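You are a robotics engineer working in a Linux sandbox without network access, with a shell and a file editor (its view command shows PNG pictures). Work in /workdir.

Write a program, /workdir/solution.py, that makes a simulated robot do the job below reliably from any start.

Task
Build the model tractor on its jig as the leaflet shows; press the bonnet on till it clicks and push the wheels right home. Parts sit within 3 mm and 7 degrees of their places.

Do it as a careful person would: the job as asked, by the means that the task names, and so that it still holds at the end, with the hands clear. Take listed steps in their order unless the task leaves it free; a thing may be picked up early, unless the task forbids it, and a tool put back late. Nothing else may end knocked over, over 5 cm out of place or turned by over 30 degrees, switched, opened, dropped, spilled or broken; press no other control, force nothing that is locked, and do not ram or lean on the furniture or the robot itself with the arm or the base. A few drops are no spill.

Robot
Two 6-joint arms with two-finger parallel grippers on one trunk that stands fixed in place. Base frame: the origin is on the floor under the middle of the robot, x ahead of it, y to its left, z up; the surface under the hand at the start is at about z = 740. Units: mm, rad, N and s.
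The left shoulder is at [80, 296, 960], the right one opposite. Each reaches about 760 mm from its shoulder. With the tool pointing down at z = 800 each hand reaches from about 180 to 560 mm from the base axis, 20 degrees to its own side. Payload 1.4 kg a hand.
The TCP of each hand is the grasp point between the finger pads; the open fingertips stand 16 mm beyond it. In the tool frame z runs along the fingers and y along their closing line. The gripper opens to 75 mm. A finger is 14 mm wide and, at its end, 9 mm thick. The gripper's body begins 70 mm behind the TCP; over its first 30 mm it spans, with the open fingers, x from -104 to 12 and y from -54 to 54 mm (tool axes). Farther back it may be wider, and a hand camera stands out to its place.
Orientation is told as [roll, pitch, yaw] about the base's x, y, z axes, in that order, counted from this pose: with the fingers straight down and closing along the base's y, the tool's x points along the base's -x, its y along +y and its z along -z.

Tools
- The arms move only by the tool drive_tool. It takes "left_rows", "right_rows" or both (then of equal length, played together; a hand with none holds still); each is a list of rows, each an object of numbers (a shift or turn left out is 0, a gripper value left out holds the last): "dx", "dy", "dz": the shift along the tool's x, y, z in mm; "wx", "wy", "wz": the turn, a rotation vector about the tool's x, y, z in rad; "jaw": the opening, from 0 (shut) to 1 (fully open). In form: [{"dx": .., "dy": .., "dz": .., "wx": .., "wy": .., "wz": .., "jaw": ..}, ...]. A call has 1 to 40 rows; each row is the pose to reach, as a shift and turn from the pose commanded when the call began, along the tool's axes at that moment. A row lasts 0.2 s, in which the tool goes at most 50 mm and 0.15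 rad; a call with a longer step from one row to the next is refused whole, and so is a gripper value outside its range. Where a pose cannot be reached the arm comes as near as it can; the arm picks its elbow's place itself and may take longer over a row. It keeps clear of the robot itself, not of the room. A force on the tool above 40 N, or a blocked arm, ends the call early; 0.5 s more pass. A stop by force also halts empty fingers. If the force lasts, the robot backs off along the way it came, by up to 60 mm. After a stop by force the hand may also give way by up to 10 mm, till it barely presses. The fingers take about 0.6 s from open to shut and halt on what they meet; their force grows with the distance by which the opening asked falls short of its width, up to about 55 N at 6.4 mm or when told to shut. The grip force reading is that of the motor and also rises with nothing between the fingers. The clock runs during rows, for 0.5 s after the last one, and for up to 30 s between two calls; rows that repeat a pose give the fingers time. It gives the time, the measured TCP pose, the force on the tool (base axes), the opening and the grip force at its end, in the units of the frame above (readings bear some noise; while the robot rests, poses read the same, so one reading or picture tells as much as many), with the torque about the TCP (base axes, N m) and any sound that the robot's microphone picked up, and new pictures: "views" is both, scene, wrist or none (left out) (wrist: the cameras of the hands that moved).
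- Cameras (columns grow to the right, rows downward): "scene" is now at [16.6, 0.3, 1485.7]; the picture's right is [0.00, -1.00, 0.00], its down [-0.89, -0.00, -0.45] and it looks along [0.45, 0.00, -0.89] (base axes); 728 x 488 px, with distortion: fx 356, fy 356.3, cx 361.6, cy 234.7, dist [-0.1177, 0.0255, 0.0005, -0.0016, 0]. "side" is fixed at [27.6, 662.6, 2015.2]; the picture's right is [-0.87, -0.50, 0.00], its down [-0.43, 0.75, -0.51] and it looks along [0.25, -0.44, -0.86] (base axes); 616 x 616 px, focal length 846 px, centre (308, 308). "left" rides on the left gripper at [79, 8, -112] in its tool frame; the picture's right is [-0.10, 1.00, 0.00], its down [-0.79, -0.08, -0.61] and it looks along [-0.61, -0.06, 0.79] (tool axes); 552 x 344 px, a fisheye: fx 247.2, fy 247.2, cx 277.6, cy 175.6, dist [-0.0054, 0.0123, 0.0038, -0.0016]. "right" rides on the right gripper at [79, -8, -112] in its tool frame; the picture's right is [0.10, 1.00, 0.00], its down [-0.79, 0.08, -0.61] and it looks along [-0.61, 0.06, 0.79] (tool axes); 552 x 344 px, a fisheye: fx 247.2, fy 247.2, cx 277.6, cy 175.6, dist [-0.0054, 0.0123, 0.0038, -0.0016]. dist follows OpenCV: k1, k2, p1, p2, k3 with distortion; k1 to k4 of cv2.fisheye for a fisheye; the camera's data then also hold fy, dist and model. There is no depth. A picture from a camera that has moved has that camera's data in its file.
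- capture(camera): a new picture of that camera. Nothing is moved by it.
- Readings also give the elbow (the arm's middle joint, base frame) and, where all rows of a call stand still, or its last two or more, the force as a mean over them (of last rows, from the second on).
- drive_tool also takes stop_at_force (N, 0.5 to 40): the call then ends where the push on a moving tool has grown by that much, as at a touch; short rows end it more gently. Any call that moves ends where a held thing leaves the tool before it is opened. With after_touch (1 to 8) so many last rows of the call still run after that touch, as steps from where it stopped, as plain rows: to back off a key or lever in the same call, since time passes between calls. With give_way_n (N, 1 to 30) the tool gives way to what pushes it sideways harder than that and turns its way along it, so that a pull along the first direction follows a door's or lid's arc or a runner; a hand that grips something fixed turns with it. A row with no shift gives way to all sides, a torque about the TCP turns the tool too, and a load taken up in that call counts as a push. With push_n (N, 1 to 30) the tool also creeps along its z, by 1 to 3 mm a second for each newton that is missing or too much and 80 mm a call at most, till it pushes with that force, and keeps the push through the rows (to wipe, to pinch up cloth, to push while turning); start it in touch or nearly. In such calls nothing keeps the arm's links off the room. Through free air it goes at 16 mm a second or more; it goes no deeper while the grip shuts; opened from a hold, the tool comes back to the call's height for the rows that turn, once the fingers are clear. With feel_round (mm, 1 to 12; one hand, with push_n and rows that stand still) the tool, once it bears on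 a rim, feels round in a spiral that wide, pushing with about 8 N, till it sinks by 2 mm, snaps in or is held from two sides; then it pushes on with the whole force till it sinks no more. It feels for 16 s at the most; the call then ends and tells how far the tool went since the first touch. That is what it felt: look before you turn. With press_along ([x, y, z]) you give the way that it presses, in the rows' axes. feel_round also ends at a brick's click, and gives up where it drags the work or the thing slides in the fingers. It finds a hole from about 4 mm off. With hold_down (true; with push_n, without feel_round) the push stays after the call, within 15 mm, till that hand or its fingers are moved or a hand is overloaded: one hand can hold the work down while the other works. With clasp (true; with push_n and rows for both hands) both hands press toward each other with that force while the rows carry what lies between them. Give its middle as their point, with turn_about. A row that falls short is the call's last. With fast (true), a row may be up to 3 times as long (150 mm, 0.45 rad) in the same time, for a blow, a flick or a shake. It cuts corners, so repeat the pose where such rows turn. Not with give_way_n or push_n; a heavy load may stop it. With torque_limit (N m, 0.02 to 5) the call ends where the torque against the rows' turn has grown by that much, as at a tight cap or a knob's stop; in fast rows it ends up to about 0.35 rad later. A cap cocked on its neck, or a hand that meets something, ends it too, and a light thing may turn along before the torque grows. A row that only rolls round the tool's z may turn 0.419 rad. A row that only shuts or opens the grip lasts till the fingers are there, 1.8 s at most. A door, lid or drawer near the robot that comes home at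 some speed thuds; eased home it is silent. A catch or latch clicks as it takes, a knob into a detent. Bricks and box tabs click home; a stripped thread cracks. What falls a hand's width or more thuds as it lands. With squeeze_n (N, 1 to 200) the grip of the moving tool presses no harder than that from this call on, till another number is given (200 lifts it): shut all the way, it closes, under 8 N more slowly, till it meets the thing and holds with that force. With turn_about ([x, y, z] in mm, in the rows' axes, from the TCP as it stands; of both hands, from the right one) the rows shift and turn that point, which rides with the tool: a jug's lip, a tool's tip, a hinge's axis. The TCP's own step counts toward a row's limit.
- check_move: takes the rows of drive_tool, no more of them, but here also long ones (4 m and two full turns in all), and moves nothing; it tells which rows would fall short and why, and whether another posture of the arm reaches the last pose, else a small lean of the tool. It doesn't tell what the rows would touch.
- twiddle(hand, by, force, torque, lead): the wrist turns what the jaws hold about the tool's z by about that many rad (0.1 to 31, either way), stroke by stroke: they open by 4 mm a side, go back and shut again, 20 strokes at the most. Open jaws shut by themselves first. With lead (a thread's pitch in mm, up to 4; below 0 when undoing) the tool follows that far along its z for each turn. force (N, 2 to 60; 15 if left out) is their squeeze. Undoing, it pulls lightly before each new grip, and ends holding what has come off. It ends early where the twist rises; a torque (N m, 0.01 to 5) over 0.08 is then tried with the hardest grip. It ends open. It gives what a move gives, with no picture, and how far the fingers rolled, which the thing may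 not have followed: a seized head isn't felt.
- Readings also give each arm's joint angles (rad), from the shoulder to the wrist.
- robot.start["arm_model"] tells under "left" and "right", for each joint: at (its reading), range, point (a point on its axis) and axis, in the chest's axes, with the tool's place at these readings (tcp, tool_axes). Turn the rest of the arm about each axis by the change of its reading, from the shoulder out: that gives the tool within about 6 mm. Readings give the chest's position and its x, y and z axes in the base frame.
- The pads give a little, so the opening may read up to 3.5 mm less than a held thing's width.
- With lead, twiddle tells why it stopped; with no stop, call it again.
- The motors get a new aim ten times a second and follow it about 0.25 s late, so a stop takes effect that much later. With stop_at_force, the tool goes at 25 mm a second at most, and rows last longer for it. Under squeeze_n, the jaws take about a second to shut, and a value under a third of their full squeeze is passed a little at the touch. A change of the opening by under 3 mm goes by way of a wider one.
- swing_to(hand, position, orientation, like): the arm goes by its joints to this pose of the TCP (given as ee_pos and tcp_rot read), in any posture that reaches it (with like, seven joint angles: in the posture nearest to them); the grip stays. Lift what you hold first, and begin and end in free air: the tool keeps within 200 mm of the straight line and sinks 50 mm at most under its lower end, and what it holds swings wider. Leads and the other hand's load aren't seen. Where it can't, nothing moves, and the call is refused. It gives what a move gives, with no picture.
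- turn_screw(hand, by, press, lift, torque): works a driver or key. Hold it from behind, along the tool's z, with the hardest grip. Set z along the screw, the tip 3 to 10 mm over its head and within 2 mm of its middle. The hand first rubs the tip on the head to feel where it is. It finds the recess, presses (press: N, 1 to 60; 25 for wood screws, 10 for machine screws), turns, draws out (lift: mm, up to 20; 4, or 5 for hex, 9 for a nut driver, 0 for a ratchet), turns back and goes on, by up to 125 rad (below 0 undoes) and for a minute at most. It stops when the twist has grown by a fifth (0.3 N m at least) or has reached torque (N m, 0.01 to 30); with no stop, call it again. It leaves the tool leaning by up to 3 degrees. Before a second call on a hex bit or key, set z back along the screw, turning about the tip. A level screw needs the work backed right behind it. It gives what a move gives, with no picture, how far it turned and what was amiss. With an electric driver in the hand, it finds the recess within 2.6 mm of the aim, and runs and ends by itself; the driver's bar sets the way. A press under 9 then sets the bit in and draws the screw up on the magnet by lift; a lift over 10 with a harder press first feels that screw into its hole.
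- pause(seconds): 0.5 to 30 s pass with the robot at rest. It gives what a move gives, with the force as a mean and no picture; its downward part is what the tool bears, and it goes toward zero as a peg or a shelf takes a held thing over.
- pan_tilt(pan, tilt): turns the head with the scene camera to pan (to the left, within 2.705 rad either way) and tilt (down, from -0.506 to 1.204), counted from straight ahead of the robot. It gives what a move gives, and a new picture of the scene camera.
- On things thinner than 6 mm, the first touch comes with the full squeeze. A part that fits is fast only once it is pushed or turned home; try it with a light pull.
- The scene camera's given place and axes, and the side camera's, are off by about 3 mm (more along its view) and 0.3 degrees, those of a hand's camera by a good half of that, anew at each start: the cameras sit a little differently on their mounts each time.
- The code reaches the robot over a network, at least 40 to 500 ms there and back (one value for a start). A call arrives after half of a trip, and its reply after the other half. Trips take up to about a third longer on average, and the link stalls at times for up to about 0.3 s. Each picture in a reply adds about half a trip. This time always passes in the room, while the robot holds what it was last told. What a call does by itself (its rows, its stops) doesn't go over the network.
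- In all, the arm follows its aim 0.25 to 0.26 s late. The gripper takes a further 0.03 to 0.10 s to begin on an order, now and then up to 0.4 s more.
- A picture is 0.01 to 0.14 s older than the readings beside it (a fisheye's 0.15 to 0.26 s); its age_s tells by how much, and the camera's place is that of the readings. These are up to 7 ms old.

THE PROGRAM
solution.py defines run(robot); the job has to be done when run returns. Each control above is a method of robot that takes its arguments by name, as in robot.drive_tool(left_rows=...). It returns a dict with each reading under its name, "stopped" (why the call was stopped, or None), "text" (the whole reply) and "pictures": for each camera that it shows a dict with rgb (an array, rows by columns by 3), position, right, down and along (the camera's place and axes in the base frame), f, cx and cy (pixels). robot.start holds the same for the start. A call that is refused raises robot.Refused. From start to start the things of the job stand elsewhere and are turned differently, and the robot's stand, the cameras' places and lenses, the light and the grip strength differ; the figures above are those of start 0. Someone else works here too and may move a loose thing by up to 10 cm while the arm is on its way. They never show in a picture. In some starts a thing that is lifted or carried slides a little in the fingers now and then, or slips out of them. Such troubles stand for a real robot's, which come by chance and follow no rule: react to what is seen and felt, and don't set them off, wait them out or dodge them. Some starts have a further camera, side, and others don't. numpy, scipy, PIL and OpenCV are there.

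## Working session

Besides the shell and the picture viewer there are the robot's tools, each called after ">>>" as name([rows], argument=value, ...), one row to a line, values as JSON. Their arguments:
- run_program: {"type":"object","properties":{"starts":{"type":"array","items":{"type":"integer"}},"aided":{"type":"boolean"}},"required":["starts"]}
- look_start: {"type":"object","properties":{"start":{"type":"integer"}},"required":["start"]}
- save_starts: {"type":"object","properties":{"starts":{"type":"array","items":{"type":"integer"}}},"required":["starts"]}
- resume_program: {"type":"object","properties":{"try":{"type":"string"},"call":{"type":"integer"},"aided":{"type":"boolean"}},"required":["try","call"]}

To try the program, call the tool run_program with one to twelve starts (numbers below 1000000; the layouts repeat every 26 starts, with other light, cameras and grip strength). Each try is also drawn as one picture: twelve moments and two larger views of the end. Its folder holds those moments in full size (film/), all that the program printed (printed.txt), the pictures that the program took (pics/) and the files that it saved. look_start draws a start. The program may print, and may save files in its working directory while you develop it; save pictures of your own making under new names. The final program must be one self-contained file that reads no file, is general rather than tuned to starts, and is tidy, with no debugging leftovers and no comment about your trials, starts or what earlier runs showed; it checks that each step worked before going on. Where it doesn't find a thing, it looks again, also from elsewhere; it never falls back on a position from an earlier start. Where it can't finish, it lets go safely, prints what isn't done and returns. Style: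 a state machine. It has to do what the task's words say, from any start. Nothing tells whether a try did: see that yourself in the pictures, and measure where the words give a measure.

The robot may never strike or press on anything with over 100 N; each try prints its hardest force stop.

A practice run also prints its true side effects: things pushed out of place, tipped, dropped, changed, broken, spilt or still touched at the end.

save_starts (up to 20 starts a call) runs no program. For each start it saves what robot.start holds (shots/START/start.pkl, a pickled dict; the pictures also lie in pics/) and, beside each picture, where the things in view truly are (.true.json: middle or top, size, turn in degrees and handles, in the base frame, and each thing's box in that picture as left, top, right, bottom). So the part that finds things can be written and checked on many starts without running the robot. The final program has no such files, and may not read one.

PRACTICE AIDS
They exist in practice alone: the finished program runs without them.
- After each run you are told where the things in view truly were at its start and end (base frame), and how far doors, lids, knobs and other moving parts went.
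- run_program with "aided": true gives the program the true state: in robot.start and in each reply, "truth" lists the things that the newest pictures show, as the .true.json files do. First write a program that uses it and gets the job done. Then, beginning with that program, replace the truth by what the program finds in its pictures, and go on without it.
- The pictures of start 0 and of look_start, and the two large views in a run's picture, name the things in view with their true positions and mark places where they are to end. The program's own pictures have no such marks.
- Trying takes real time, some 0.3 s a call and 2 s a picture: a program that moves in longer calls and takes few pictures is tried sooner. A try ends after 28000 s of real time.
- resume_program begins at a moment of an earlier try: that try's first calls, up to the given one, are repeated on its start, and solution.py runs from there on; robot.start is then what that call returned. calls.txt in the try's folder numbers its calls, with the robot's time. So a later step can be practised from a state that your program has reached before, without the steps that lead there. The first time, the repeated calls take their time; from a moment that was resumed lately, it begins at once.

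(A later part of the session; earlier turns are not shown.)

```bash
cd /workdir; cat src/55_world*; cat dev/world.py; grep -n -B25 -A8 'does not get to its place' runs/038_start188/log.txt | cut -c1-220
```

```text
# ----------------------------------------------------------------------------------------------
# The things of the job, and the room that they leave to the arms
# ----------------------------------------------------------------------------------------------
class Thing:
    """A part: at a place of its own, or held by a hand (then grip is its pose in the tool's frame)."""

    def __init__(self, kind, place=None):
        self.kind, self.shape, self.place = kind, SHAPES[kind], place
        self.hand = self.grip = self.first_grip = self.width = self.slot = self.overview = None
        self.examined = False

    @property
    def pose(self):
        return self.hand.tool @ self.grip if self.hand else self.place

    @property
    def body(self):
        return self.shape, self.pose

    @property
    def middle(self):
        return apply(self.pose, self.shape.middle)

    def hold(self, hand, grip, width):
        self.hand, self.grip, self.first_grip, self.width, self.overview = hand, grip, grip, width, None

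    def drop(self):
        print(f'the {self.kind} has left the {self.hand.side} hand')
        self.place, self.hand, self.examined = self.pose, None, False

    def forget(self):
        self.place = self.hand = self.grip = self.slot = None
        self.examined = False


def ground_distance(pts):
    return np.minimum(pts[..., 2] - TABLE_Z, np.maximum(beyond_mat(pts) - 2, pts[..., 2]))


def furniture_distance(pts):
    """From the leaflet, which stands behind the board, and from the wall."""
    x, y, z = np.moveaxis(pts, -1, 0)
    return np.minimum(np.maximum(np.maximum(217 + 0.344 * z - 0.94 * x, np.abs(y) - 212), z - 255), y - SIDE_WALL)


def trunk_distance(pts):
    """From the robot's own deck and the stands of its arms, for points in the base frame."""
    beyond = np.abs(pts) - (160, 420, 870)
    deck = size(np.maximum(beyond, 0)) + np.minimum(beyond.max(-1), 0)
    return np.minimum(deck, np.maximum(np.hypot(pts[..., 0] - 60, np.abs(pts[..., 1]) - 300) - 70, pts[..., 2] - 1000))


class Obstacles:
    """Bodies at rest, to be kept clear of."""

    def __init__(self, bodies):
        self.shapes = [shape for shape, _ in bodies]
        self.inverses = inv(np.array([T for _, T in bodies]))
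        self.middles = np.array([apply(T, shape.middle) for shape, T in bodies])
        self.lo, self.hi, self.radii = (np.array([getattr(shape, key) for shape in self.shapes])[:, None]
                                        for key in ('lo', 'hi', 'radius'))

    def distance(self, moving, limit=FIELD_RANGE, rough=False):
        """The least distance, up to a limit, for each pose of the moving bodies; rough: of corners only."""
        least = np.full(len(moving[0][1]), limit)
        for shape, poses in moving:
            middles = apply(self.inverses, apply(poses, shape.middle))
            near = size(np.maximum(np.maximum(self.lo - middles, middles - self.hi), 0)) < shape.radius + limit
            if near.any():
                near &= shape.outside(apply(inv(poses), self.middles)).T < self.radii + limit
            for i in np.nonzero(near.any(1))[0]:
                other, close = self.shapes[i], np.nonzero(near[i] & (least > -2))[0]
                ours, theirs = (shape.corners, other.corners) if rough else (shape.skin, other.skin)
                for first in range(0, len(close), 200):
                    some = close[first:first + 200]
                    there = self.inverses[i] @ poses[some]
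                    least[some] = np.minimum.reduce([least[some], other.nearness(there, ours, limit),
                                                     shape.nearness(inv(there), theirs, limit)])
        return least


def hand_bodies(tools, opening, finger=FINGER_HULL, palm=PALM_HULL):
    return [(finger, T) for T in finger_poses(tools, opening)] + [(palm, tools)]


def corners(bodies):
    return np.concatenate([apply(T, shape.corners) for shape, T in bodies], -2)


def outline_points(bodies):
    return np.concatenate([apply(T, shape.sparse_skin) for shape, T in bodies], -2)


class Berth:
    """The robot keeps its arms much farther apart than their size asks; so distances from an arm count for less."""

    SCALE = 0.37

    def __init__(self, bodies):
        self.tree = KDTree(np.vstack([apply(T, shape.skin) for shape, T in bodies]))

    def distance(self, moving):
        far = FIELD_RANGE / self.SCALE
        return self.tree.query(outline_points(moving), eps=0.1, distance_upper_bound=far)[0].min(-1) * self.SCALE
exec(open('/workdir/dev/lib.py').read())
import inspect
def use(*fs):
    for f in fs: exec(compile(open('/workdir/dev/'+f).read(),f,'exec'),inspect.stack()[1].frame.f_globals)
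use('hooks.py')
def fake_cell(s):
    st=pickle.load(open(f'/workdir/shots/{s}/start.pkl','rb')); c=Cell(SimpleNamespace(start=st)); B=board_true(s); c.set_board(B)
    for a in c.arms: a.q=a.home.copy()
    c.things=[c.chassis]
    for t in truths(s%26):
        if t['name'] in NAMES and 'chassis' not in t['name']: c.things.append(Thing(*from_truth(t,B)))
    return c
def closeup(v,target,span,bodies=(),others=(),px=440,g=0.7,text=''):
    z=np.asarray(target,float)-v.eye; dist=norm(z); z=unit(z); x=unit(np.cross(z,EZ if z[2]>-0.97 else EX)); R=np.stack([x,np.cross(z,x),z],1); f=px*dist/span; q=(np.arange(px)-px/2+0.5)/f
    uv=v.lens.project(np.stack([*np.meshgrid(q,q),np.ones((px,px))],-1)@R.T@v.cam[:3,:3]).astype(np.float32)
    im=gam(cv2.remap(v.rgb,uv,None,cv2.INTER_LANCZOS4)[:,:,::-1].copy(),g)
    for k,(sh,T) in enumerate(bodies):
        E=sh.edges; eye=apply(inv(T),v.eye); d=E.p-eye; a,b=(E.n1*unit(d)).sum(1),(E.n2*unit(d)).sum(1)
        i=np.nonzero((a*b<0)|(E.sharp&(np.maximum(a,b)<-0.12)))[0]; i=i[v.sees(apply(T,E.p[i]),[o for o in others if o[0] is not sh])]; i=i[sh.hits(eye,unit(d[i]))[0]>size(d[i])-0.8]
        cc=(apply(T,E.p[i])-v.eye)@R
        for p in cc[:,:2]/cc[:,2:]*f+px/2-0.5: cv2.circle(im,(int(p[0]*8),int(p[1]*8)),7,[(0,255,0),(255,0,255),(0,255,255),(255,128,0)][k%4],-1,cv2.LINE_AA,3)
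    cv2.putText(im,text or '%.0f'%dist,(5,15),0,0.45,(0,255,255)); return im
def out(ims,cols=3,f='a'): mont(ims,f'/workdir/v/{f}.png',cols,1)
def surveys(run='020'):
    return {int(f.split('start')[1].split('/')[0]):unsnap(f) for f in sorted(glob.glob(f'/workdir/runs/{run}_start*/snap*survey.pkl'))}
def relocated(run='020'):
    S=surveys(run); f=f'/workdir/dev/cams{run}.pkl'
    if not os.path.exists(f):
        D={}
        for s,c in S.items():
            for a in c.arms:
                vs=[(i,v) for i,v in enumerate(c.views) if v.arm is a and v.trust==1]; k=Calibration(a.chain,a.mount,c.board)
                for (i,v),(q,sl,cam,w) in zip(vs,a.calibration.samples):
                    r=locate_camera(v.rgb,v.lens,k.camera(q,sl)[0],k.spread(q,sl))
                    if r: k.learn(q,sl,*r); D[s,i]=k.camera(q,sl)[0]
                D[s,a.side]=(k.terms,k.doubt,k.samples,k.rest)
        pickle.dump(D,open(f,'wb'))
    D=pickle.load(open(f,'rb'))
    for s,c in S.items():
        for a in c.arms: k=a.calibration; k.terms,k.doubt,k.samples,k.rest=D[s,a.side]
        for v in c.views+[c.head_view]: v.balance=white_balance(v.rgb,np.ones(3))
        v.cam=Grid(v.rgb,v.lens).settle(shifted(v.cam,-5*EZ),(3,2.5,2,2,1.5,1.5,1.5,1.2,1.2))[0]; v.eye=v.cam[:3,3]
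        for i,v in enumerate(c.views):
            if (s,i) in D: M=D[s,i]@inv(v.cam); v.cam=D[s,i]; v.eye=v.cam[:3,3]; n=0 if v.arm.side=='left' else 9; v.robot=[(sh,M@T if n<=j<n+9 else T) for j,(sh,T) in enumerate(v.robot)]
            else: v.trust=0.05
    return S
def versus(kind,T,tr,B):
    c=apply(T,CENTRE[kind])-(np.array(tr['centre'])-B[:3,3]); tilt=np.degrees(np.arccos(np.clip(T[2,2],-1,1))); yaw=np.degrees(np.arctan2(-T[1,1],-T[0,1]))
    per={'engine':180,'radiator':180,'steering wheel':120,'exhaust':1e-3}.get(kind,360)
    return c,tilt-tr.get('tilt',0),(yaw-tr['yaw']+per/2)%per-per/2
def loose(c): return [(t,tr) for t,tr in zip(c.things[1:],[t for t in c.truth if t['name'] in NAMES and 'chassis' not in t['name']])]
def outline(im,lens,cam,bodies,col=(0,255,0),s=1.0,off=(0,0)):
    for sh,T in bodies:
        for v,_ in sh.solids:
            p=apply(inv(cam)@T,v)
            if p[:,2].min()<5: continue
            uv=((lens.project(p)-off+0.5)*s-0.5)
            cv2.polylines(im,[(cv2.convexHull(uv.astype(np.float32))*8).astype(np.int32)],True,col,1,cv2.LINE_AA,3)
def job_of(run,start,name='end'):
    return unsnap(f'/workdir/runs/{run}_start{start}/snap_*{name}.pkl')[0]
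def why(c,arm,th,site,some,way_out,spare,over=8):
    tools=((site@symmetries(th.kind))[:,None]@some.tools).reshape(-1,4,4); op=np.tile(open_for(some.widths,spare),len(symmetries(th.kind))); w=np.tile(some.widths,len(symmetries(th.kind)))
    k=tools[:,2,2]<0.2; tools,op,w=tools[k],op[k],w[k]
    k=arm.chain.ik(c.board@tools)[1]>-0.05; tools,op,w=tools[k],op[k],w[k]
    if not len(tools): return 'unreachable'
    ends=np.stack([tools,backed(tools),shifted(tools,way_out),shifted(tools,-over*unit(way_out))]); links,m=arm.links_for(ends,1)
    bulk=corners(arm.limbs(links[:3],ends[:3])+[(PALM_HULL,ends[:3])]); whole=np.concatenate([bulk,corners(hand_bodies(ends[:3],op)[:2])],-2); ob=Obstacles(c.bodies(th))
    x,y,z=np.moveaxis(whole,-1,0)
    D=dict(reach=(m.min(0)-0.025)*100,tip=ground_distance(corners(hand_bodies(tools,op,FINGER,PALM))).min(-1)+2,bulk=ground_distance(bulk).min((0,2))-1,furn=furniture_distance(whole).min((0,2))+1,trunk=arm.trunk_room(links[[1,2]],op).min(0)-3,
      obst=np.min([ob.distance(hand_bodies(p,op),12.0) for p in (tools,backed(tools,20),backed(tools),shifted(tools,way_out))],0)-0.5)
    A=np.array(list(D.values())); ok=(A>=0).all(0); i=np.minimum(A,0).sum(0).argmax() if not ok.any() else A.min(0).argmax()
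    return f'{ok.sum()}/{len(tools)} best w{w[i]:.0f} z{np.round(tools[i,:3,2],1)} '+' '.join(f'{k}:{v[i]:.1f}' for k,v in D.items() if v[i]<0)
def why2(c,arm,th,site,some,way_out,spare,leans=None):
    o=[]
    for w in np.unique(some.widths):
        k=some.widths==w; tools=some.tools[k]
        if leans is not None: tools=np.concatenate([tools@l for l in leans if abs(l[1,2])*(w+15)<9])
        r=why(c,arm,th,site,SimpleNamespace(tools=tools,widths=np.full(len(tools),w)),way_out,spare)
        if r!='unreachable' and sum(map(float,[x.split(':')[1] for x in r.split() if ':' in x]))>-25: o.append(r.replace('best ',''))
    return arm.side[0]+': '+' | '.join(o)
def built(s,n):
    c=fake_cell(s)
    for t in c.things[1:]:
        if t.kind not in HOLDERS: t.place=set_down(t.shape,t.place) if beyond_mat(t.middle)>30 or beyond_mat(t.middle)<-30 else t.place
    for sl in SLOTS[:n]:
        t=[t for t in c.things if t.kind==sl.kind and not t.slot][0]; t.slot=sl; t.place=c.slot_pose(sl)[0]
    return c
229-   truth chassis [470.0, 100.0, 816.0] -89.0 0
230-[447] choose mudguard, left
231-  board [-0.1  0. ] -0.02
232-[452] examine mudguard, left
233-  identify mudguard mudguard q0.94 e0.72 (123.3 87.1 2.1|73.9 -66.5 73.8)
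234-  plan 6.1 take/left put_down/left insert/left
235-[458] take mudguard, left
236-  refit (-0.3 -0.0 0.5|-0.5 -0.4 -0.6) 0.62 131 pics/505_left.png
237-  reach [-1.1 -0.7 -1.7] [-0.   0.2 -0.3]
238-  reach [-0.9  0.9 -0.4] [-0.2  0.2 -0. ]
239-  width 2.2 of 3.0 (-4.3 0.1 0.1|-0.4 -0.6 0.1)
240-  grip (2.6 -2.2 3.2|-0.6 0.5 0.9) [54.  11.9 19.2 54. ] 114 pics/513_left.png
241-  finds (0.6 -6.3 5.3|-0.8 1.2 2.1) 0.54 > 0.64 109 1
242-  plan 4.4 put_down/left insert/left
243-[469] put_down mudguard, left
244-  grip (-1.4 -2.6 1.4|-0.4 0.4 0.7) [64.  65.8 27.7 50.1] 111 pics/516_left.png
245-  down (0.5 -1.1 0.2|0.2 0.1 -0.7)
246-  leaves 26.0 0.0 [ 3.8  9.7 12.3 14.2 17.9 22.  22.  22. ]
247-  identify mudguard mudguard q0.86 e0.73 (-71.6 198.6 2.1|34.2 -85.5 34.5)
248-  plan 1.4 take/left insert/left
249-[484] take mudguard, left
250-  refit (-0.7 0.4 -0.6|-0.0 -0.9 -0.1) 0.71 127 pics/534_left.png
251-  reach [-2.4  3.8 -5.8] [-0.3  0.8  0.4]
252-  reach [-4.1 -0.3 -5.4] [-0.3  1.9 -0.6]
253-  reach [-5.6  0.8 -5.1] [-0.1  2.  -0.6]
254:!! take: the left hand does not get to its place
255-[496] recover mudguard, left
256-[499] choose mudguard, left
257-  board [-26.9  -3.7] 2.83
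258-[503] examine mudguard, left
259-  identify mudguard mudguard q0.92 e0.74 (-71.8 198.9 2.2|34.7 -85.0 35.0)
260-  plan 6.2 take/left insert/left
261-  plan 4.9 take/left put_down/left insert/left
262-[509] take mudguard, left
```

```bash
cd /workdir; cat src/70_plan*
```

```text
# ----------------------------------------------------------------------------------------------
# Grasps, and the order of grasps that takes a part from where it is to its slot
# ----------------------------------------------------------------------------------------------
def roof_pinch(degrees, x, line, width, price):
    """A pinch on a mudguard's roof, at some angle from its top."""
    R = spin(EX, degrees)[:3, :3]
    return R @ (x, 0, 48.4 if line is EZ else 45) - 9 * EZ, R @ line, width, price


# Where the pads may meet a part: the point between them, the closing line, the width, and a price.
PINCHES = {
    'engine': [((0, 0, 18), EX, 21.8, 0), ((0, 10, 18), EX, 21.8, 0.3), ((0, 0, 14), EY, 47.6, 0.2),
               ((0, 0, 15.1), EZ, 30.2, 0.4)],
    'radiator': [((0, 0, 29), EX, 23.8, 0), ((0, 0, 31), EY, 11.7, 0.2), ((0, 0, 20), EX, 23.8, 0.2),
                 ((0, 0, 9), EY, 11.7, 0.4)],
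    'bonnet': [((0, y, 13), EX, 36.2, abs(y) / 50) for y in (0, -18, 18)],
    'exhaust': [((0, 0, 27), EX, 11.6, 0), ((0, 0, 17), EX, 11.6, 0.4)],
    'seat': [((0, -7, 23), EX, 27.1, 0), ((0, -11.5, 31), EY, 4.8, 0.8), ((0, -1, 19), EY, 25.4, 1.5),
             ((0, -11.5, 32), EX, 26.6, 0.8), ((0, 0, 7), EX, 13.7, 0.3), ((0, 0, 7), EY, 13.7, 0.3)],
    'steering wheel': [((0, 0, 9.7), swung(EZ, deg(a), EX), 33.8, 0) for a in (0, 15, 30, 45)],
    'mudguard': [((7.4, 0, 28), EY, 63.8, 0.5), ((12, 0, 28), EY, 63.8, 0.8), ((0, 0, 10), EX, 3.6, 0.3)]
    + [roof_pinch(a, 7.4, EX, 18.4, 0.2 + abs(a) / 60) for a in (0, -25, 25)]
    + [roof_pinch(a, 11, EZ, 3.0, 0.4) for a in range(-33, 34, 11)],
    'front wheel': [((0, 0, 0), EY, 47.0, 0), ((0, 0, 16), EX, 11.9, 0.2), ((0, 0, 19.5), EX, 11.9, 1.0)],
    'rear wheel': [((0, 0, 32), EX, 20.5, 0), ((0, 0, 35.5), EX, 20.5, 0.5), ((0, 0, 37.5), EX, 20.5, 1.0)],
}
BACK_OFF, DESCENT = 42.0, 45.0
LIFT, HOVERS = 25.0, (21.0, 17.0, 13.0)
SPARE_TO_TAKE, SPARE_TO_LEAVE, SPARED_IF_TIGHT = 14.0, 8.0, 7.0
REGRASP_PRICE = 3.0
LEANS = pose(9 * EZ) @ spin(EX, np.array([0, -9, 9, -18, 18])) @ pose(-9 * EZ)


def open_for(width, spare=SPARE_TO_TAKE):
    return np.minimum(width + spare, FULL_OPENING)


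@lru_cache
def grasps(kind):
    """Tool poses in the part's frame that hold it, with their widths and prices."""
    rows = []
    for point, line, width, price in PINCHES[kind]:
        for angle, y in product(range(0, 360, 5), (line, -line)):
            fingers = swung(line, deg(angle), unit(np.cross(line, EY if abs(line[0]) > 0.99 else EX)))
            depth, extra = (11, 0.4) if angle % 10 else (6, 0)
            rows.append((pose(point - depth * fingers, np.stack([np.cross(y, fingers), y, fingers], 1)), width, price + extra))
    tools, widths, prices = map(np.array, zip(*rows))
    part = Obstacles([(SHAPES[kind], pose())])
    good = np.ones(len(tools), bool)
    for back, opening, room in ((0, widths + 1, -1.2), (2, open_for(widths), 2.5), (BACK_OFF, 0, 3)):
        good &= part.distance(hand_bodies(backed(tools, back), opening), 6.0) > room
    return SimpleNamespace(tools=tools[good], widths=widths[good], prices=prices[good])


def backed(tools, distance=BACK_OFF):
    return tools @ pose(-distance * EZ)


def squeeze_for(kind, width):
    """Squeezed hard between two thin edges, a part may roll out of the fingers."""
    return 20 if (kind, width) in (('mudguard', 63.8), ('seat', 25.4)) else 200


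def shortfall(value, good, least, stretch=1e-9):
    """A price that grows to 1 as a value falls from good to least, and steeply for a last stretch below that."""
    price = (np.maximum(good - value, 0) / (good - least)) ** 2 + 4 * np.maximum(least - value, 0) / stretch
    return np.where(value < least - stretch, np.inf, price)


class Choices:
    """What each grasp costs an arm with a part at some sites, for each turn that leaves the part as it is
    and each lean of the hand that the closing fingers would even out.

    The prices begin as lower bounds; the room round the hand is checked only at sites that are asked about."""

    def __init__(self, cell, arm, thing, sites, some, way_out, spare, overshoot, leans):
        self.cell, self.arm, self.obstacles = cell, arm, Obstacles(cell.bodies(thing))
        self.way_out, self.way_on = way_out, -overshoot * unit(way_out)
        turns = symmetries(thing.kind)
        self.places, self.leans = sites[:, None] @ np.tile(turns, (len(leans), 1, 1)), np.repeat(leans, len(turns), 0)
        self.some, self.openings = some, open_for(some.widths, np.array([[spare], [spare - SPARED_IF_TIGHT]]))
        self.prices = np.full(self.places.shape[:2] + some.widths.shape, np.inf)
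        self.tight = np.zeros(self.prices.shape, np.int8)
        which = np.nonzero(self.places[:, :, 2, :3] @ some.tools[:, :3, 2].T < 0.2)
        tools = self.tools(*which)
        near = arm.chain.ik(cell.board @ tools)[1] > 0
        which, tools = tuple(index[near] for index in which), tools[near]
        if len(tools):
            ground = ground_distance(corners(hand_bodies(tools, self.openings[0, which[2]], FINGER, PALM))).min(-1)
            uneven = np.abs(self.leans[which[1], 1, 2]) * (some.widths[which[2]] + 15)
            self.prices[which] = (shortfall(ground, 3.0, -0.5, 1.5) + 3 * shortfall(-uneven, 0, -9) ** 0.5
                                  + 0.8 * np.maximum(tools[:, 2, 2] + 0.7, 0) + arm.dislike(tools))
        self.exact, self.least = np.isinf(self.prices), self.prices.min(1)

    def tools(self, site, turns, grasp):
        return self.places[site, turns] @ self.some.tools[grasp] @ self.leans[turns]

    def step(self, kind, site, grasp):
        best = self.prices[site, :, grasp].argmin()
        return SimpleNamespace(kind=kind, arm=self.arm, place=self.places[site, best], lean=self.leans[best],
                               grasp=self.some.tools[grasp], width=self.some.widths[grasp],
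                               opening=self.openings[self.tight[site, best, grasp], grasp])

    def crowding(self, tools, openings, grace, stretch):
        """A price for the nearness of other things to the hand, as it comes and goes."""
        prices = np.zeros(len(tools))
        for passed in (tools, backed(tools, BACK_OFF / 2), backed(tools), shifted(tools, self.way_out)):
            good = np.isfinite(prices)
            room = self.obstacles.distance(hand_bodies(passed[good], openings[good]), 9.0)
            prices[good] += shortfall(room + grace[good], 9.0, 0.5, stretch) / 2
        return prices

    def check(self, site):
        """Makes the least prices at a site exact; tells whether any was not."""
        prices, exact = self.prices[site], self.exact[site]
        for rounds in count():
            which = np.nonzero(~exact[prices.argmin(0), np.arange(prices.shape[1])])[0]
            if len(which) == 0:
                self.least[site] = prices.min(0)
                return rounds > 0
            turns = prices[:, which].argmin(0)
            tools, openings = self.tools(site, turns, which), self.openings[0, which]
            ends = np.stack([tools, backed(tools), shifted(tools, self.way_out), shifted(tools, self.way_on)])
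            links, margin = self.arm.links_for(ends, 1)
            bulk = corners(self.arm.limbs(links[:3], ends[:3]) + [(PALM_HULL, ends[:3])])
            whole = np.concatenate([bulk, corners(hand_bodies(ends[:3], openings)[:2])], -2)
            grace = 1.5 * np.isinf(self.some.prices[which])
            extra = shortfall(margin.min(0) + grace / 75, 0.2, 0.05, 0.025)
            extra += shortfall(ground_distance(bulk).min((0, 2)) + grace, 15, 5, 4)
            extra += shortfall(furniture_distance(whole).min((0, 2)) + grace, 25, 1, 2)
            extra += shortfall(self.arm.trunk_room(links[[1, 2]], openings).min(0) + 2 * grace, 30, 6, 3)
            rest, crowding = np.isfinite(extra), np.full(len(which), np.inf)
            room = self.obstacles.distance(hand_bodies(tools[rest], self.some.widths[which[rest]]), 3.0)
            extra[rest] += 2 * shortfall(room + grace[rest] / 2, 3.0, 0.3, 2.0)
            for tight, stretch in enumerate((0.1, 2.3)):
                rest = np.isfinite(extra) & np.isinf(crowding)
                crowding[rest] = 2.5 * tight + self.crowding(tools[rest], self.openings[tight, which[rest]], grace[rest], stretch)
                self.tight[site, turns[rest], which[rest]] = tight
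            prices[turns, which] += extra + crowding
            exact[turns, which] = True


class Meetings:
    """What it costs to pass a part in the air from each grasp of one arm to each grasp of the other."""

    def __init__(self, cell, giver, thing, some):
        self.cell, self.giver, self.taker, self.some = cell, giver, cell.other(giver), some
        turns = symmetries(thing.kind)
        self.turns = turns[::max(1, len(turns) // 16)]
        self.onward = (self.turns[:, None] @ some.tools).reshape(-1, 4, 4)
        facing = (some.tools[:, :3, 2] @ self.onward[:, :3, 2].T).astype(np.float32)
        self.prices = REGRASP_PRICE + shortfall(-facing, 0.0, -0.5).astype(np.float32)
        self.exact, self.spots = np.isinf(self.prices), {}

    @cached_property
    def held_out(self):
        """Tool poses (base frame) in which the giver can hold a part out between the arms."""
        draw, n = self.cell.random.uniform, 4000
        tools = pose(np.stack([draw(300, 430, n), draw(-90, 90, n), draw(930, 1030, n)], 1),
                     Rotation.random(n, random_state=1).as_matrix())
        tools = tools[(self.giver.chain.ik(tools)[1] > 0.25) & (tools[:, 2, 2] < 0.2)][:250]
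        return tools[self.prices_for(self.giver, tools) < 1]

    def prices_for(self, arm, tools):
        margin = np.minimum(*(arm.chain.ik(T)[1] for T in (tools, backed(tools, 50))))
        prices = shortfall(margin, 0.3, 0.1) + 0.5 * np.maximum(tools[..., 2, 2] + 0.5, 0)
        good = np.isfinite(prices)
        if good.any():
            tools = inv(self.cell.board) @ tools[good]
            pts = corners([(PALM_HULL, tools), (PALM_HULL, backed(tools, 50))])
            room = np.minimum(furniture_distance(pts), trunk_distance(apply(self.cell.board, pts)) - 20)
            prices[good] += shortfall(room.min(-1), 40, 20) + shortfall(pts[..., 2].min(-1), 150, 125) + arm.dislike(tools)
        return prices

    def check(self, gives, takes):
        """Makes the prices of these pairs of grasps exact."""
        widths = self.some.widths
        for give in np.unique(gives):
            some = takes[gives == give]
            tools, openings = inv(self.some.tools[give]) @ self.onward[some], open_for(widths[some % len(widths)])
            extra = np.zeros(len(some))
            for opening, ours, theirs in ((widths[give], 0, 0), (widths[give], 0, 15), (open_for(widths[give]), 0, 0),
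                                          (open_for(widths[give]), 15, 0)):
                good, hand = np.isfinite(extra), Obstacles(hand_bodies(backed(pose(), ours), opening))
                near = hand.distance(hand_bodies(backed(tools[good], theirs), openings[good]), 10.0)
                extra[good] += shortfall(near, 10.0, 4.0) / 3
            for i in np.nonzero(np.isfinite(extra))[0]:
                prices = self.prices_for(self.taker, self.held_out @ tools[i])
                extra[i] += prices.min()
                self.spots[give, some[i]] = inv(self.cell.board) @ self.held_out[prices.argmin()]
            self.prices[give, some] += extra
            self.exact[give, some] = True


def resting_sites(cell, thing, least_steadiness):
    """Poses in which a part can be set down at free spots of the mat, and a price for each."""
    shape, spots = thing.shape, np.mgrid[-85:110:15, -265:270:15, 15:16].reshape(3, -1).T.astype(float)
    room = np.min([other.outside(apply(inv(T), spots)) for other, T in cell.bodies(thing)], 0)
    room = np.minimum(room - shape.radius, 60) * (beyond_mat(spots) < -shape.radius - 3)
    spots = [spots[np.argmax(room - size(spots[:, :2] - wish) / 6)] for wish in ((-40, 210), (-80, 0), (20, -150))]
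    sites, prices = zip(*[(pose(spot) @ T @ pose(R=R) @ pose(-shape.middle), 10 / steadiness) for spot in spots
                          for steadiness, R in rests(thing.kind) if steadiness > least_steadiness for T in turns_about(EZ, 8)])
    return set_down(shape, np.array(sites)), np.array(prices)


def grasp_held(thing):
    return SimpleNamespace(tools=inv(thing.grip)[None], widths=np.array([thing.width]), prices=np.array([np.inf]))


def easiest_take(cell, thing, way_out):
    """The step that gets a part into a free hand most easily, or None."""
    some, options = grasps(thing.kind), []
    for arm in cell.free_arms():
        choices = Choices(cell, arm, thing, thing.place[None], some, way_out, SPARE_TO_TAKE, 3, LEANS[:1])
        choices.check(0)
        prices = choices.least[0] + some.prices
        options.append((prices.min(), choices.step('take', 0, prices.argmin())))
    price, step = min(options, key=lambda option: option[0])
    return step if np.isfinite(price) else None


def easiest_rest(cell, thing):
    """The step that sets a held part down most easily, or None."""
    sites, prices = resting_sites(cell, thing, 3)
    choices = Choices(cell, thing.hand, thing, sites, grasp_held(thing), EZ * LIFT, SPARE_TO_TAKE, 3, LEANS[:1])
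    for site in range(len(sites)):
        choices.check(site)
    prices = prices + choices.least[:, 0]
    return choices.step('put_down', prices.argmin(), 0) if np.isfinite(prices.min()) else None


def pushed(shape, T, point, way, length):
    """The poses that a lying part passes as a fingertip pushes a point of it along a level way."""
    poses = [T]
    for _ in range(int(length / 5)):
        lever = (point - apply(poses[-1], shape.middle)) * (1, 1, 0)
        angle = np.degrees(np.cross(lever, 5 * way)[2] / (lever @ lever + (0.6 * shape.radius) ** 2))
        poses.append(pose(point + 5 * way) @ spin(EZ, angle) @ pose(-point) @ poses[-1])
        point = point + 5 * way
    return np.array(poses)


def free_pushes(cell, thing):
    """Pushes, at random, that leave a part clear of all else and on the same level."""
    shape, obstacles, pushes = thing.shape, Obstacles(cell.bodies(thing)), []
    skin = apply(thing.place, shape.skin)
    skin = skin[skin[:, 2] < skin[:, 2].min() + 14]
    for angle, share, length in cell.random.uniform((0, 0.1, 15), (2 * np.pi, 0.9, 65), (120, 3)):
        way, across = swung(EZ, angle, EX), skin @ swung(EZ, angle, EY)
        point = skin[np.argmin(skin @ way + 3 * np.abs(across - across.min() - share * np.ptp(across)))]
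        poses = pushed(shape, thing.place, point, way, length)
        room, pts = obstacles.distance([(shape, poses)]), apply(poses[-1], shape.corners)
        if (room.min() > min(room[0] - 0.5, 4) and np.ptp(set_down(shape, poses)[:, 2, 3]) < 2
                and apart(poses[0], poses[-1])[1] < 50 and furniture_distance(pts).min() > 0 and pts[:, 0].min() > TABLE_FRONT + 30):
            pushes.append(SimpleNamespace(kind='nudge', start=point - 16 * way, shift=way * (length + 8), place=poses[-1]))
    return pushes[:40]


def easiest_nudge(cell, thing):
    """The push with shut fingers that brings a part to where it is most easily taken, else nearer; or None."""
    pushes, some = free_pushes(cell, thing), grasps(thing.kind)
    sites = np.array([thing.place] + [push.place for push in pushes])
    prices = 30 + apply(sites, thing.shape.middle)[:, 0] / 10
    for arm in cell.arms:
        choices = Choices(cell, arm, thing, sites, some, EZ * LIFT, SPARE_TO_TAKE, 3, LEANS[:1])
        for site in range(len(sites)):
            choices.check(site)
        prices = np.minimum(prices, (choices.least + some.prices).min(1))
    options = []
    for price, push in sorted(zip(prices[1:], pushes), key=lambda pair: pair[0]):
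        ground = TABLE_Z * (beyond_mat(push.start) > 8)
        for arm in cell.arms:
            tools = pose(push.start) @ cell.tool_turns(arm, push.start, 500) @ pose(-14 * EZ)
            tools = shifted(tools, np.outer(ground + 3 - corners(hand_bodies(tools, 0)[:2])[..., 2].min(-1), EZ))
            tools = tools[arm.chain.ik(cell.board @ tools)[1] > 0.03][:120]
            extra = np.zeros(len(tools))
            for shift, left_out in ((0, None), (DESCENT * EZ / 2, None), (DESCENT * EZ, None), (push.shift / 2, thing), (push.shift, thing)):
                good = np.isfinite(extra)
                if good.any():
                    links, margin = arm.links_for(shifted(tools[good], shift), 1)
                    room = cell.clearance(arm, links, cell.obstacles(arm, left_out=left_out), False, 0)
                    extra[good] += (shortfall(margin, 0.2, 0.04) + shortfall(np.minimum(room, arm.trunk_room(links, 0)), 4, 1)) / 3
            if np.isfinite(extra).any():
                options.append((price + extra.min(), SimpleNamespace(arm=arm, tool=tools[extra.argmin()], **vars(push))))
        if len(options) > 3:
            break
    note('  nudges', len(pushes), np.sort(prices[1:])[:6], [round(float(option[0]), 1) for option in options])
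    return min(options, key=lambda option: option[0])[1] if options else None


class Plan:
    """The cheapest way for a part into a slot, by at most three changes of grasp; step is what to do first."""

    def __init__(self, cell, thing, slot):
        self.cell, self.thing, self.some = cell, thing, grasps(thing.kind)
        if thing.hand:
            self.some = SimpleNamespace(**{key: np.concatenate([held, getattr(self.some, key)])
                                           for key, held in vars(grasp_held(thing)).items()})
        place, way_out = cell.slot_pose(slot)
        self.fits = self.choices(place[None], way_out * (slot.depth + min(HOVERS)), SPARE_TO_LEAVE, 8)
        self.entry = np.full((2, len(self.some.tools)), np.inf)
        if thing.hand:
            self.entry[cell.arms.index(thing.hand), 0] = 0
        else:
            self.picks = self.choices(thing.place[None], leans=LEANS[:1] if thing.kind in HOLDERS else LEANS)
            for a, choices in enumerate(self.picks):
                choices.check(0)
                self.entry[a] = choices.least[0] + self.some.prices
        for choices in self.fits:
            choices.check(0)
        self.price, self.step = self.solve(0)
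        for changes, worth_it in ((2, REGRASP_PRICE + 0.5), (3, 4 * REGRASP_PRICE)):
            if self.price > worth_it and np.isfinite(self.entry).any():
                self.price, self.step = next(filter(None, map(self.solve, [changes] * 700)), (self.price, self.step))

    def choices(self, sites, way_out=EZ * LIFT, spare=SPARE_TO_TAKE, overshoot=8.0, leans=LEANS[:1]):
        return [Choices(self.cell, arm, self.thing, sites, self.some, way_out, spare, overshoot, leans)
                for arm in self.cell.arms]

    @cached_property
    def meetings(self):
        return [Meetings(self.cell, arm, self.thing, self.some) for arm in self.cell.arms]

    @cached_property
    def stations(self):
        """The choices at free spots of the mat, with the part set down in each way; and each such site's price."""
        if self.thing.kind in HOLDERS:
            return self.choices(pose(1000 * EZ)[None]), np.array([np.inf])
        sites, prices = resting_sites(self.cell, self.thing, 9)
        return self.choices(sites), prices + REGRASP_PRICE

    def solve(self, changes):
        """The price and the first step; None if a lower bound on the way had to be made exact."""
        arms, some = self.cell.arms, self.some
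        values, options = [np.array([choices.least[0] for choices in self.fits])], []
        for _ in range(changes):
            (stations, site_prices), onward = self.stations, values[-1] + some.prices
            from_site = site_prices + np.min([(stations[a].least + onward[a]).min(1) for a in (0, 1)], 0)
            by_site = [choices.least + from_site[:, None] for choices in stations]
            by_hand = [meetings.prices + np.tile(onward[1 - a], len(meetings.turns)).astype(np.float32)
                       for a, meetings in enumerate(self.meetings)]
            options.append((by_site, by_hand))
            values.append(np.array([np.minimum.reduce([values[0][a], by_site[a].min(0), by_hand[a].min(1)]) for a in (0, 1)]))
        entry, price, steps = self.entry, (self.entry + values[-1]).min(), []
        while np.isfinite(price):
            a, g = np.unravel_index((entry + values[-1]).argmin(), entry.shape)
            if not steps and not self.thing.hand:
                steps.append(self.picks[a].step('take', 0, g))
            if values[0][a, g] <= values.pop()[a, g] if len(values) > 1 else True:
                steps.append(self.fits[a].step('insert', 0, g))
                note('  plan %.1f' % price, *[f'{step.kind}/{step.arm.side}' for step in steps])
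                return price, steps[0]
            by_site, by_hand = options.pop()
            if by_site[a][:, g].min() <= by_hand[a][g].min():
                stations, site = self.stations[0], by_site[a][:, g].argmin()
                if any([choices.check(site) for choices in stations]):
                    return None
                steps.append(stations[a].step('put_down', site, g))
                entry = np.array([choices.least[site] + some.prices for choices in stations])
            else:
                meetings, taken = self.meetings[a], by_hand[a][g].argmin()
                if not meetings.exact[g, taken]:
                    totals = np.where(meetings.exact, np.inf, by_hand[a] + entry[a][:, None].astype(np.float32))
                    rows = np.argsort(totals.min(1))[:4]
                    best = np.argsort(totals[rows], 1)[:, :50]
                    finite = np.isfinite(np.take_along_axis(totals[rows], best, 1))
                    meetings.check(rows[np.nonzero(finite)[0]], best[finite])
                    return None
                width = some.widths[taken % len(some.widths)]
                steps.append(SimpleNamespace(kind='hand_over', arm=arms[a], tool=meetings.spots[g, taken], lean=pose(),
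                                             grasp=meetings.onward[taken], width=width, opening=open_for(width)))
                entry = np.full(entry.shape, np.inf)
                entry[1 - a, taken % len(some.widths)] = 0
        return np.inf, None
```

```bash
cd /workdir; cat src/85_fitting* src/90_job*
```

```text
# ----------------------------------------------------------------------------------------------
# Fitting a held part into its slot: short strokes, each aimed by what both hands' cameras show
# ----------------------------------------------------------------------------------------------
class Search:
    """Odds for where a hole truly lies, across the way in, from where the pictures put it."""

    STEP = 0.15

    def __init__(self, way_out):
        first = unit(np.cross(way_out, EY))
        a, b = np.mgrid[-22:23, -22:23] * self.STEP
        self.places = a[..., None] * first + b[..., None] * np.cross(way_out, first)
        self.odds = (1 + (a * a + b * b) / 0.6) ** -2.2

    def missed_at(self, place):
        self.odds *= 0.15 + 0.85 / (1 + np.exp(np.minimum((0.7 - size(self.places - place)) / 0.12, 50)))

    @property
    def best(self):
        return self.places.reshape(-1, 3)[ndimage.gaussian_filter(self.odds, 0.65 / self.STEP, mode='constant').argmax()]


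class Fitting:
    def __init__(self, hands, thing, slot, seat):
        self.hands, self.cell, self.thing, self.slot = hands, hands.cell, thing, slot
        self.arm, self.eyes, self.planned_grip = thing.hand, [thing.hand], thing.first_grip
        self.share = self.base_share = 1.0
        self.turn, self.goal = inv(self.cell.slot_pose(slot)[0]) @ seat, seat
        reachable = [hover for hover in HOVERS if self.arm.links_for(self.tool_at(slot.depth + hover))[1] > 0.06]
        self.hover = max(reachable, default=min(HOVERS))

    @property
    def way_out(self):
        return self.cell.slot_pose(self.slot)[1]

    @property
    def seat(self):
        """The chosen one of the poses, all alike, in which the part sits in its slot."""
        return self.cell.slot_pose(self.slot)[0] @ self.turn

    def nose(self, T):
        return apply(T, -self.slot.nose * self.way_out @ self.seat[:3, :3])

    def offset(self):
        """How far the part's nose is from home: along the way out, and across it."""
        off = self.nose(self.thing.pose) - self.nose(self.seat)
        return off @ self.way_out, off - self.way_out * (off @ self.way_out)

    def entered(self):
        height, aside = self.offset()
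        return height < self.slot.depth - 2.2 and size(aside) < (3 if height > self.slot.depth - 6 else 4.5)

    def tool_at(self, height, aside=0.0):
        return shifted(self.goal, self.way_out * height + aside) @ inv(self.thing.grip)

    @property
    def given_way(self):
        """Whether the chassis leans under the push; it will right itself, so the goal stays."""
        return apart(self.seat, self.goal)[1] > 2.5

    def look(self):
        """New views from the hands, and from them the pose of what the part goes onto."""
        views = [self.cell.look(arm) for arm in self.eyes]
        self.base_share = self.cell.follow_base(self.cell.thing(self.slot.on), views)
        return views

    def watch(self, arriving=False):
        views = self.look()
        if self.base_share < FAIR_SHARE - 0.07:
            raise Setback(f'the {self.slot.on} is not where it was')
        if arriving or not self.given_way:
            self.goal = self.seat
        share = self.hands.measure_grip(self.thing, views, arriving)
        if share < max(FAIR_SHARE, self.share - 0.14) and not arriving:
            share = self.hands.measure_grip(self.thing, views, True)
        self.share = share
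        if share < FAIR_SHARE:
            raise Setback(f'the {self.thing.kind} is not in the hand as it should be')
        note_shares(share, self.base_share)

    def post_observer(self):
        """Puts the other hand where it sees the part's leading side from a new direction, if it can."""
        cell, arm, thing, way_out, tool = self.cell, self.arm, self.thing, self.way_out, self.tool_at(0)
        skin = apply(shifted(self.seat, way_out * (self.slot.depth + 3)), thing.shape.skin)
        leading = skin[np.argsort(skin @ way_out)[:len(skin) // 2]]
        own = unit(leading.mean(0) - apply(arm.tool, arm.mount[:3, 3]))
        swept = [body for T in (tool, backed(tool)) for body in arm.bodies(arm.links_for(T)[0])]
        with suppress(Setback):
            self.eyes = [arm, cell.go_to_see([cell.other(arm)], leading[::len(leading) // 25], cell.bodies(thing),
                                             lambda d: 2 * np.abs(d @ own) + 1.5 * (d @ way_out) ** 2, 150, 330, swept)]

    def approach(self):
        cell, arm = self.cell, self.arm
        cell.park(cell.other(arm))
        arm.aim = self.tool_at(0)
        cell.travel(arm, arm.links_for(self.tool_at(self.slot.depth + self.hover))[0])
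        self.post_observer()
        self.watch(arriving=True)

    def strike(self, stroke, aim):
        if self.thing.first_grip is not self.planned_grip:
            raise Setback(f'the {self.thing.kind} has turned in the hand')
        self.cell.strike(stroke, aim)
        self.watch()

    def enter(self):
        """Brings the part's nose into the mouth of its slot."""
        cell, arm, depth, way_out = self.cell, self.arm, self.slot.depth, self.way_out
        arm.retreat = SimpleNamespace(tool=arm.tool, opening=open_for(self.thing.width))
        stroke, search = cell.stroke(arm, self.tool_at(depth + 5), way_out, self.hover - 5, 8.5), Search(way_out)
        self.strike(stroke, stroke.goal)
        arm.learn_lags(stroke.ways)
        bias, leaned = gap(stroke.goal, arm.tool), 0
        note('  hover', off(self.thing.pose, self.seat), SHARES, 'bias', bias[:3], np.degrees(bias[3:]), show(cell.chassis.pose), len(self.eyes))
        for strokes in range(2, 12):
            aim = nudged(self.tool_at(depth - 3.5, search.best), -bias)
            self.strike(stroke, aim)
            height, aside = self.offset()
            note('  peck', search.best, '%.1f' % (height - depth), aside, off(self.thing.pose, self.seat), SHARES, cell.robot.file)
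            if size(aside) > 9 or height > depth + 12:
                break
            if self.entered():
                return
            miss = gap(aim, arm.tool)[:3] - bias[:3]
            bias[:3] += (miss - way_out * (miss @ way_out)) / min(strokes, 3)
            if size(aside - search.best) < 1.7 and not self.given_way and self.wiggles_in((search.best - aside) / 2):
                return
            search.missed_at(aside)
            leaned += size(cell.lean) * self.given_way
            if leaned > 12:
                raise Setback(f'the chassis gives way to the {self.thing.kind}')
        raise Setback(f'the {self.thing.kind} does not go in')

    def wiggles_in(self, toward):
        """Wiggles the part on the mouth of its slot, for as long as it sinks."""
        for _ in range(3):
            height = self.offset()[0]
            self.cell.wiggle(self.arm, shifted(self.arm.tool, toward - 5.5 * self.way_out), self.way_out)
            self.watch()
            note('  wiggle %.1f' % (self.offset()[0] - self.slot.depth), self.offset()[1], SHARES, show(self.cell.chassis.pose))
            if self.entered() or self.given_way or self.offset()[0] > height - 0.8 or size(self.offset()[1]) > 3:
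                break
            toward = 0
        return self.entered()

    def push_home(self):
        cell, slot, correction = self.cell, self.slot, np.zeros(3)
        for force in slot.forces:
            cell.press(self.arm, self.tool_at(0, correction), self.nose(self.thing.pose), -self.way_out * force)
            self.watch()
            note('  pressed %.0f' % force, off(self.thing.pose, self.seat), SHARES, cell.robot.force[self.arm.side], 'base', show(cell.chassis.pose), cell.robot.file)
            height, aside = self.offset()
            if size(aside) > 5:
                raise Setback(f'the {self.thing.kind} has missed its slot')
            if height < 0.8 and (cell.latched or not slot.clicks):
                return
            correction -= 0.8 * aside
# ----------------------------------------------------------------------------------------------
# The job as a state machine: each state does one step, checks it, and names the state to follow
# ----------------------------------------------------------------------------------------------
SETBACKS_PER_STEP, LEVELLINGS_PER_STEP, REPAIRS_PER_PART = 10, 4, 3


class Job:
    def __init__(self, robot):
        self.cell = Cell(robot)
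        self.survey, self.hands = Survey(self.cell), Hands(self.cell)
        self.todo, self.repairs, self.setbacks, self.levellings = list(SLOTS), [], 0, 0
        self.ready = self.clearing = False
        self.part = self.step = self.fitting = None

    def advance(self, state):
        try:
            return getattr(self, state)()
        except (Setback, self.cell.robot.Refused) as trouble:
            print(f'{state}: {trouble}')
            self.setbacks += 1
            return 'recover' if self.setbacks <= SETBACKS_PER_STEP else 'give_up'

    @property
    def wants_levelling(self):
        cell = self.cell
        return cell.askew and cell.latched and cell.thing('bonnet').slot and self.levellings < LEVELLINGS_PER_STEP

    def settle(self):
        """The arms have done what they were at."""
        for arm in self.cell.arms:
            arm.aim = arm.retreat = None

    def reopen(self, thing):
        """Puts a fitted part back at the head of the list, unless it was seen to often enough."""
        if self.repairs.count(thing.slot.name) >= REPAIRS_PER_PART:
            return False
        self.repairs.append(thing.slot.name)
        self.todo, self.part, thing.slot = [thing.slot, *self.todo], thing, None
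        return True

    def set_up(self):
        cell, survey = self.cell, self.survey
        for arm in cell.arms:
            cell.follow(arm, [arm.home], 32)
        survey.find_board()
        survey.take_stock()
        for arm in cell.arms:
            survey.calibrate(arm)
        survey.find_chassis()
        self.ready = True
        return 'choose'

    def choose(self):
        cell, self.clearing = self.cell, False
        bonnet = cell.thing('bonnet')
        if bonnet.slot and not cell.latched and self.reopen(bonnet):
            return 'grip_again'
        if self.wants_levelling:
            return 'level'
        if not self.todo:
            return 'inspect'
        self.survey.take_stock()
        parts = [thing for thing in cell.loose() if thing.kind == self.todo[0].kind]
        found = [thing for thing in parts if thing.place is not None]
        if not found:
            self.survey.search(parts[0])
            return 'choose'
        self.part = min(found, key=lambda thing: len(found) > 1 and Plan(cell, thing, self.todo[0]).price)
        return 'plan' if self.part.examined else 'examine'

    def examine(self):
        self.survey.examine(self.part)
        return 'plan'

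    def plan(self):
        cell, part = self.cell, self.part
        self.settle()
        if self.clearing:
            self.step = easiest_rest(cell, part) if part.hand else easiest_take(cell, part, EZ * LIFT)
        else:
            self.step = Plan(cell, part, self.todo[0]).step
        if self.step:
            return self.step.kind
        if self.clearing:
            return 'give_up'
        self.setbacks += 1
        return 'make_room' if self.setbacks <= SETBACKS_PER_STEP else 'give_up'

    def make_room(self):
        """No grasp will do: the part, or a neighbour in its way, is set down elsewhere; or the part is nudged."""
        cell, part = self.cell, self.part
        self.clearing = True
        if part.hand:
            return 'plan'
        neighbours = [thing for thing in cell.loose() if thing is not part and thing.place is not None]
        for thing in sorted(neighbours, key=lambda thing: size(thing.middle - part.middle))[:4]:
            place, thing.place = thing.place, None
            helps, thing.place = Plan(cell, part, self.todo[0]).step, place
            if helps:
                self.part = thing
                return 'plan' if thing.examined else 'examine'
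        if part.kind not in HOLDERS:
            self.step = easiest_take(cell, part, EZ * LIFT) or easiest_nudge(cell, part)
            if self.step:
                return self.step.kind
        part.examined = False
        raise Setback(f'no grasp takes the {part.kind} to its place')

    def nudge(self):
        self.hands.nudge(self.part, self.step)
        self.clearing = False
        return 'examine'

    def take(self):
        self.hands.take(self.part, self.step)
        return 'plan'

    def hand_over(self):
        self.hands.hand_over(self.part, self.step)
        return 'plan'

    def put_down(self):
        self.hands.put_down(self.part, self.step.place)
        self.survey.examine(self.part)
        return 'choose' if self.clearing else 'plan'

    def insert(self):
        self.fitting = Fitting(self.hands, self.part, self.todo[0], self.step.place)
        self.fitting.approach()
        return 'enter'

    def enter(self):
        self.fitting.enter()
        return 'push_home'

    def push_home(self):
        self.fitting.push_home()
        return 'release'

    def release(self):
        self.hands.let_go(self.part)
        if self.survey.seating(self.part, self.todo[0], self.fitting.look()) == 'home':
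            return 'tick_off'
        return 'check'

    def check(self):
        """A closer look at a part that may or may not be in its slot."""
        part, slot = self.part, self.todo[0]
        pts = cube(self.cell.slot_pose(slot)[0][:3, 3], 15)
        views = self.survey.look_over(pts, ((0.3, -0.7, -0.7), (0.3, 0.7, -0.7)))
        verdict = self.survey.seating(part, slot, views)
        if verdict == 'away':
            part.forget()
            raise Setback(f'the {part.kind} is not in its slot')
        return 'tick_off' if verdict == 'home' or self.repairs.count(slot.name) >= REPAIRS_PER_PART else 'grip_again'

    def grip_again(self):
        cell, part, slot = self.cell, self.part, self.todo[0]
        print(f'the {part.kind} is not right home')
        self.repairs.append(slot.name)
        step = easiest_take(cell, part, cell.slot_pose(slot)[1])
        if step is None:
            return 'tick_off'
        self.hands.grip(part, step)
        self.fitting = Fitting(self.hands, part, slot, cell.nearest_seat(slot, part.pose))
        return 'push_home'

    def tick_off(self):
        self.settle()
        self.part.slot, self.part = self.todo.pop(0), None
        self.setbacks = self.levellings = 0
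        return 'choose'

    def level(self):
        """The chassis has leaned. Where it still hangs on an edge of its jig, it is set down level."""
        cell, bonnet = self.cell, self.cell.thing('bonnet')
        self.levellings += 1
        cell.park(*cell.arms)
        self.survey.look_over(cube((0, 0, 30), 60), ((0.4, -0.6, -0.7), (0.4, 0.6, -0.7)))
        step = cell.leans and easiest_take(cell, bonnet, 4 * EZ)
        note('  lean', cell.lean, cell.askew, show(cell.chassis.pose), step and step.arm.side, cell.robot.file)
        cell.askew = bool(step)
        if step:
            print('the chassis hangs on an edge of its jig')
            self.hands.level(bonnet, step)
            self.settle()
        return 'recover'

    def inspect(self):
        """Looks the whole tractor over, and sees again to a part that has come out of place."""
        views = self.survey.look_over(cube((0, 0, 30), 70), ((0.7, 0, -0.7), (0, -0.7, -0.7), (0, 0.7, -0.7)))
        if self.wants_levelling:
            return 'level'
        amiss = [thing for thing in self.cell.things[1:] if thing.slot and not thing.slot.covered
                 and (self.survey.seating(thing, thing.slot, views) != 'home' or thing.slot.clicks > self.cell.latched)]
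        if any(self.reopen(thing) for thing in amiss):
            return 'check'
        self.todo = [thing.slot for thing in amiss]
        return 'finish'

    def recover(self):
        cell, part = self.cell, self.part
        for arm in cell.arms:
            self.hands.withdraw(arm)
        if not self.ready:
            return 'set_up'
        if self.wants_levelling:
            return 'level'
        if cell.askew:
            cell.place_base(cell.chassis, pose())
        if part and part.hand:
            self.clearing |= not self.hands.finds_grip(part)
            cell.park(*cell.arms)
            cell.look_from_head()
            return 'plan'
        if part and part.place is not None and not part.examined:
            slot = self.todo[0]
            if apart(part.place, cell.slot_pose(slot)[0])[0] < slot.depth + 25:
                return 'check'
            if part.overview is None:
                part.forget()
        return 'choose'

    def give_up(self):
        """Sets down what is held, where it can."""
        for arm in self.cell.arms:
            with suppress(Setback, self.cell.robot.Refused):
                self.hands.withdraw(arm)
                held = self.cell.held_by(arm)
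                step = held and easiest_rest(self.cell, held)
                if step:
                    self.hands.put_down(held, step.place)
        return 'finish'

    def finish(self):
        with suppress(Setback, self.cell.robot.Refused):
            self.cell.park(*self.cell.arms)
        print('not done: ' + '; '.join(slot.name for slot in self.todo) if self.todo else 'the tractor is built')


def run(robot):
    job, state = Job(robot), 'set_up'
    while state:
        state = job.advance(state)
```

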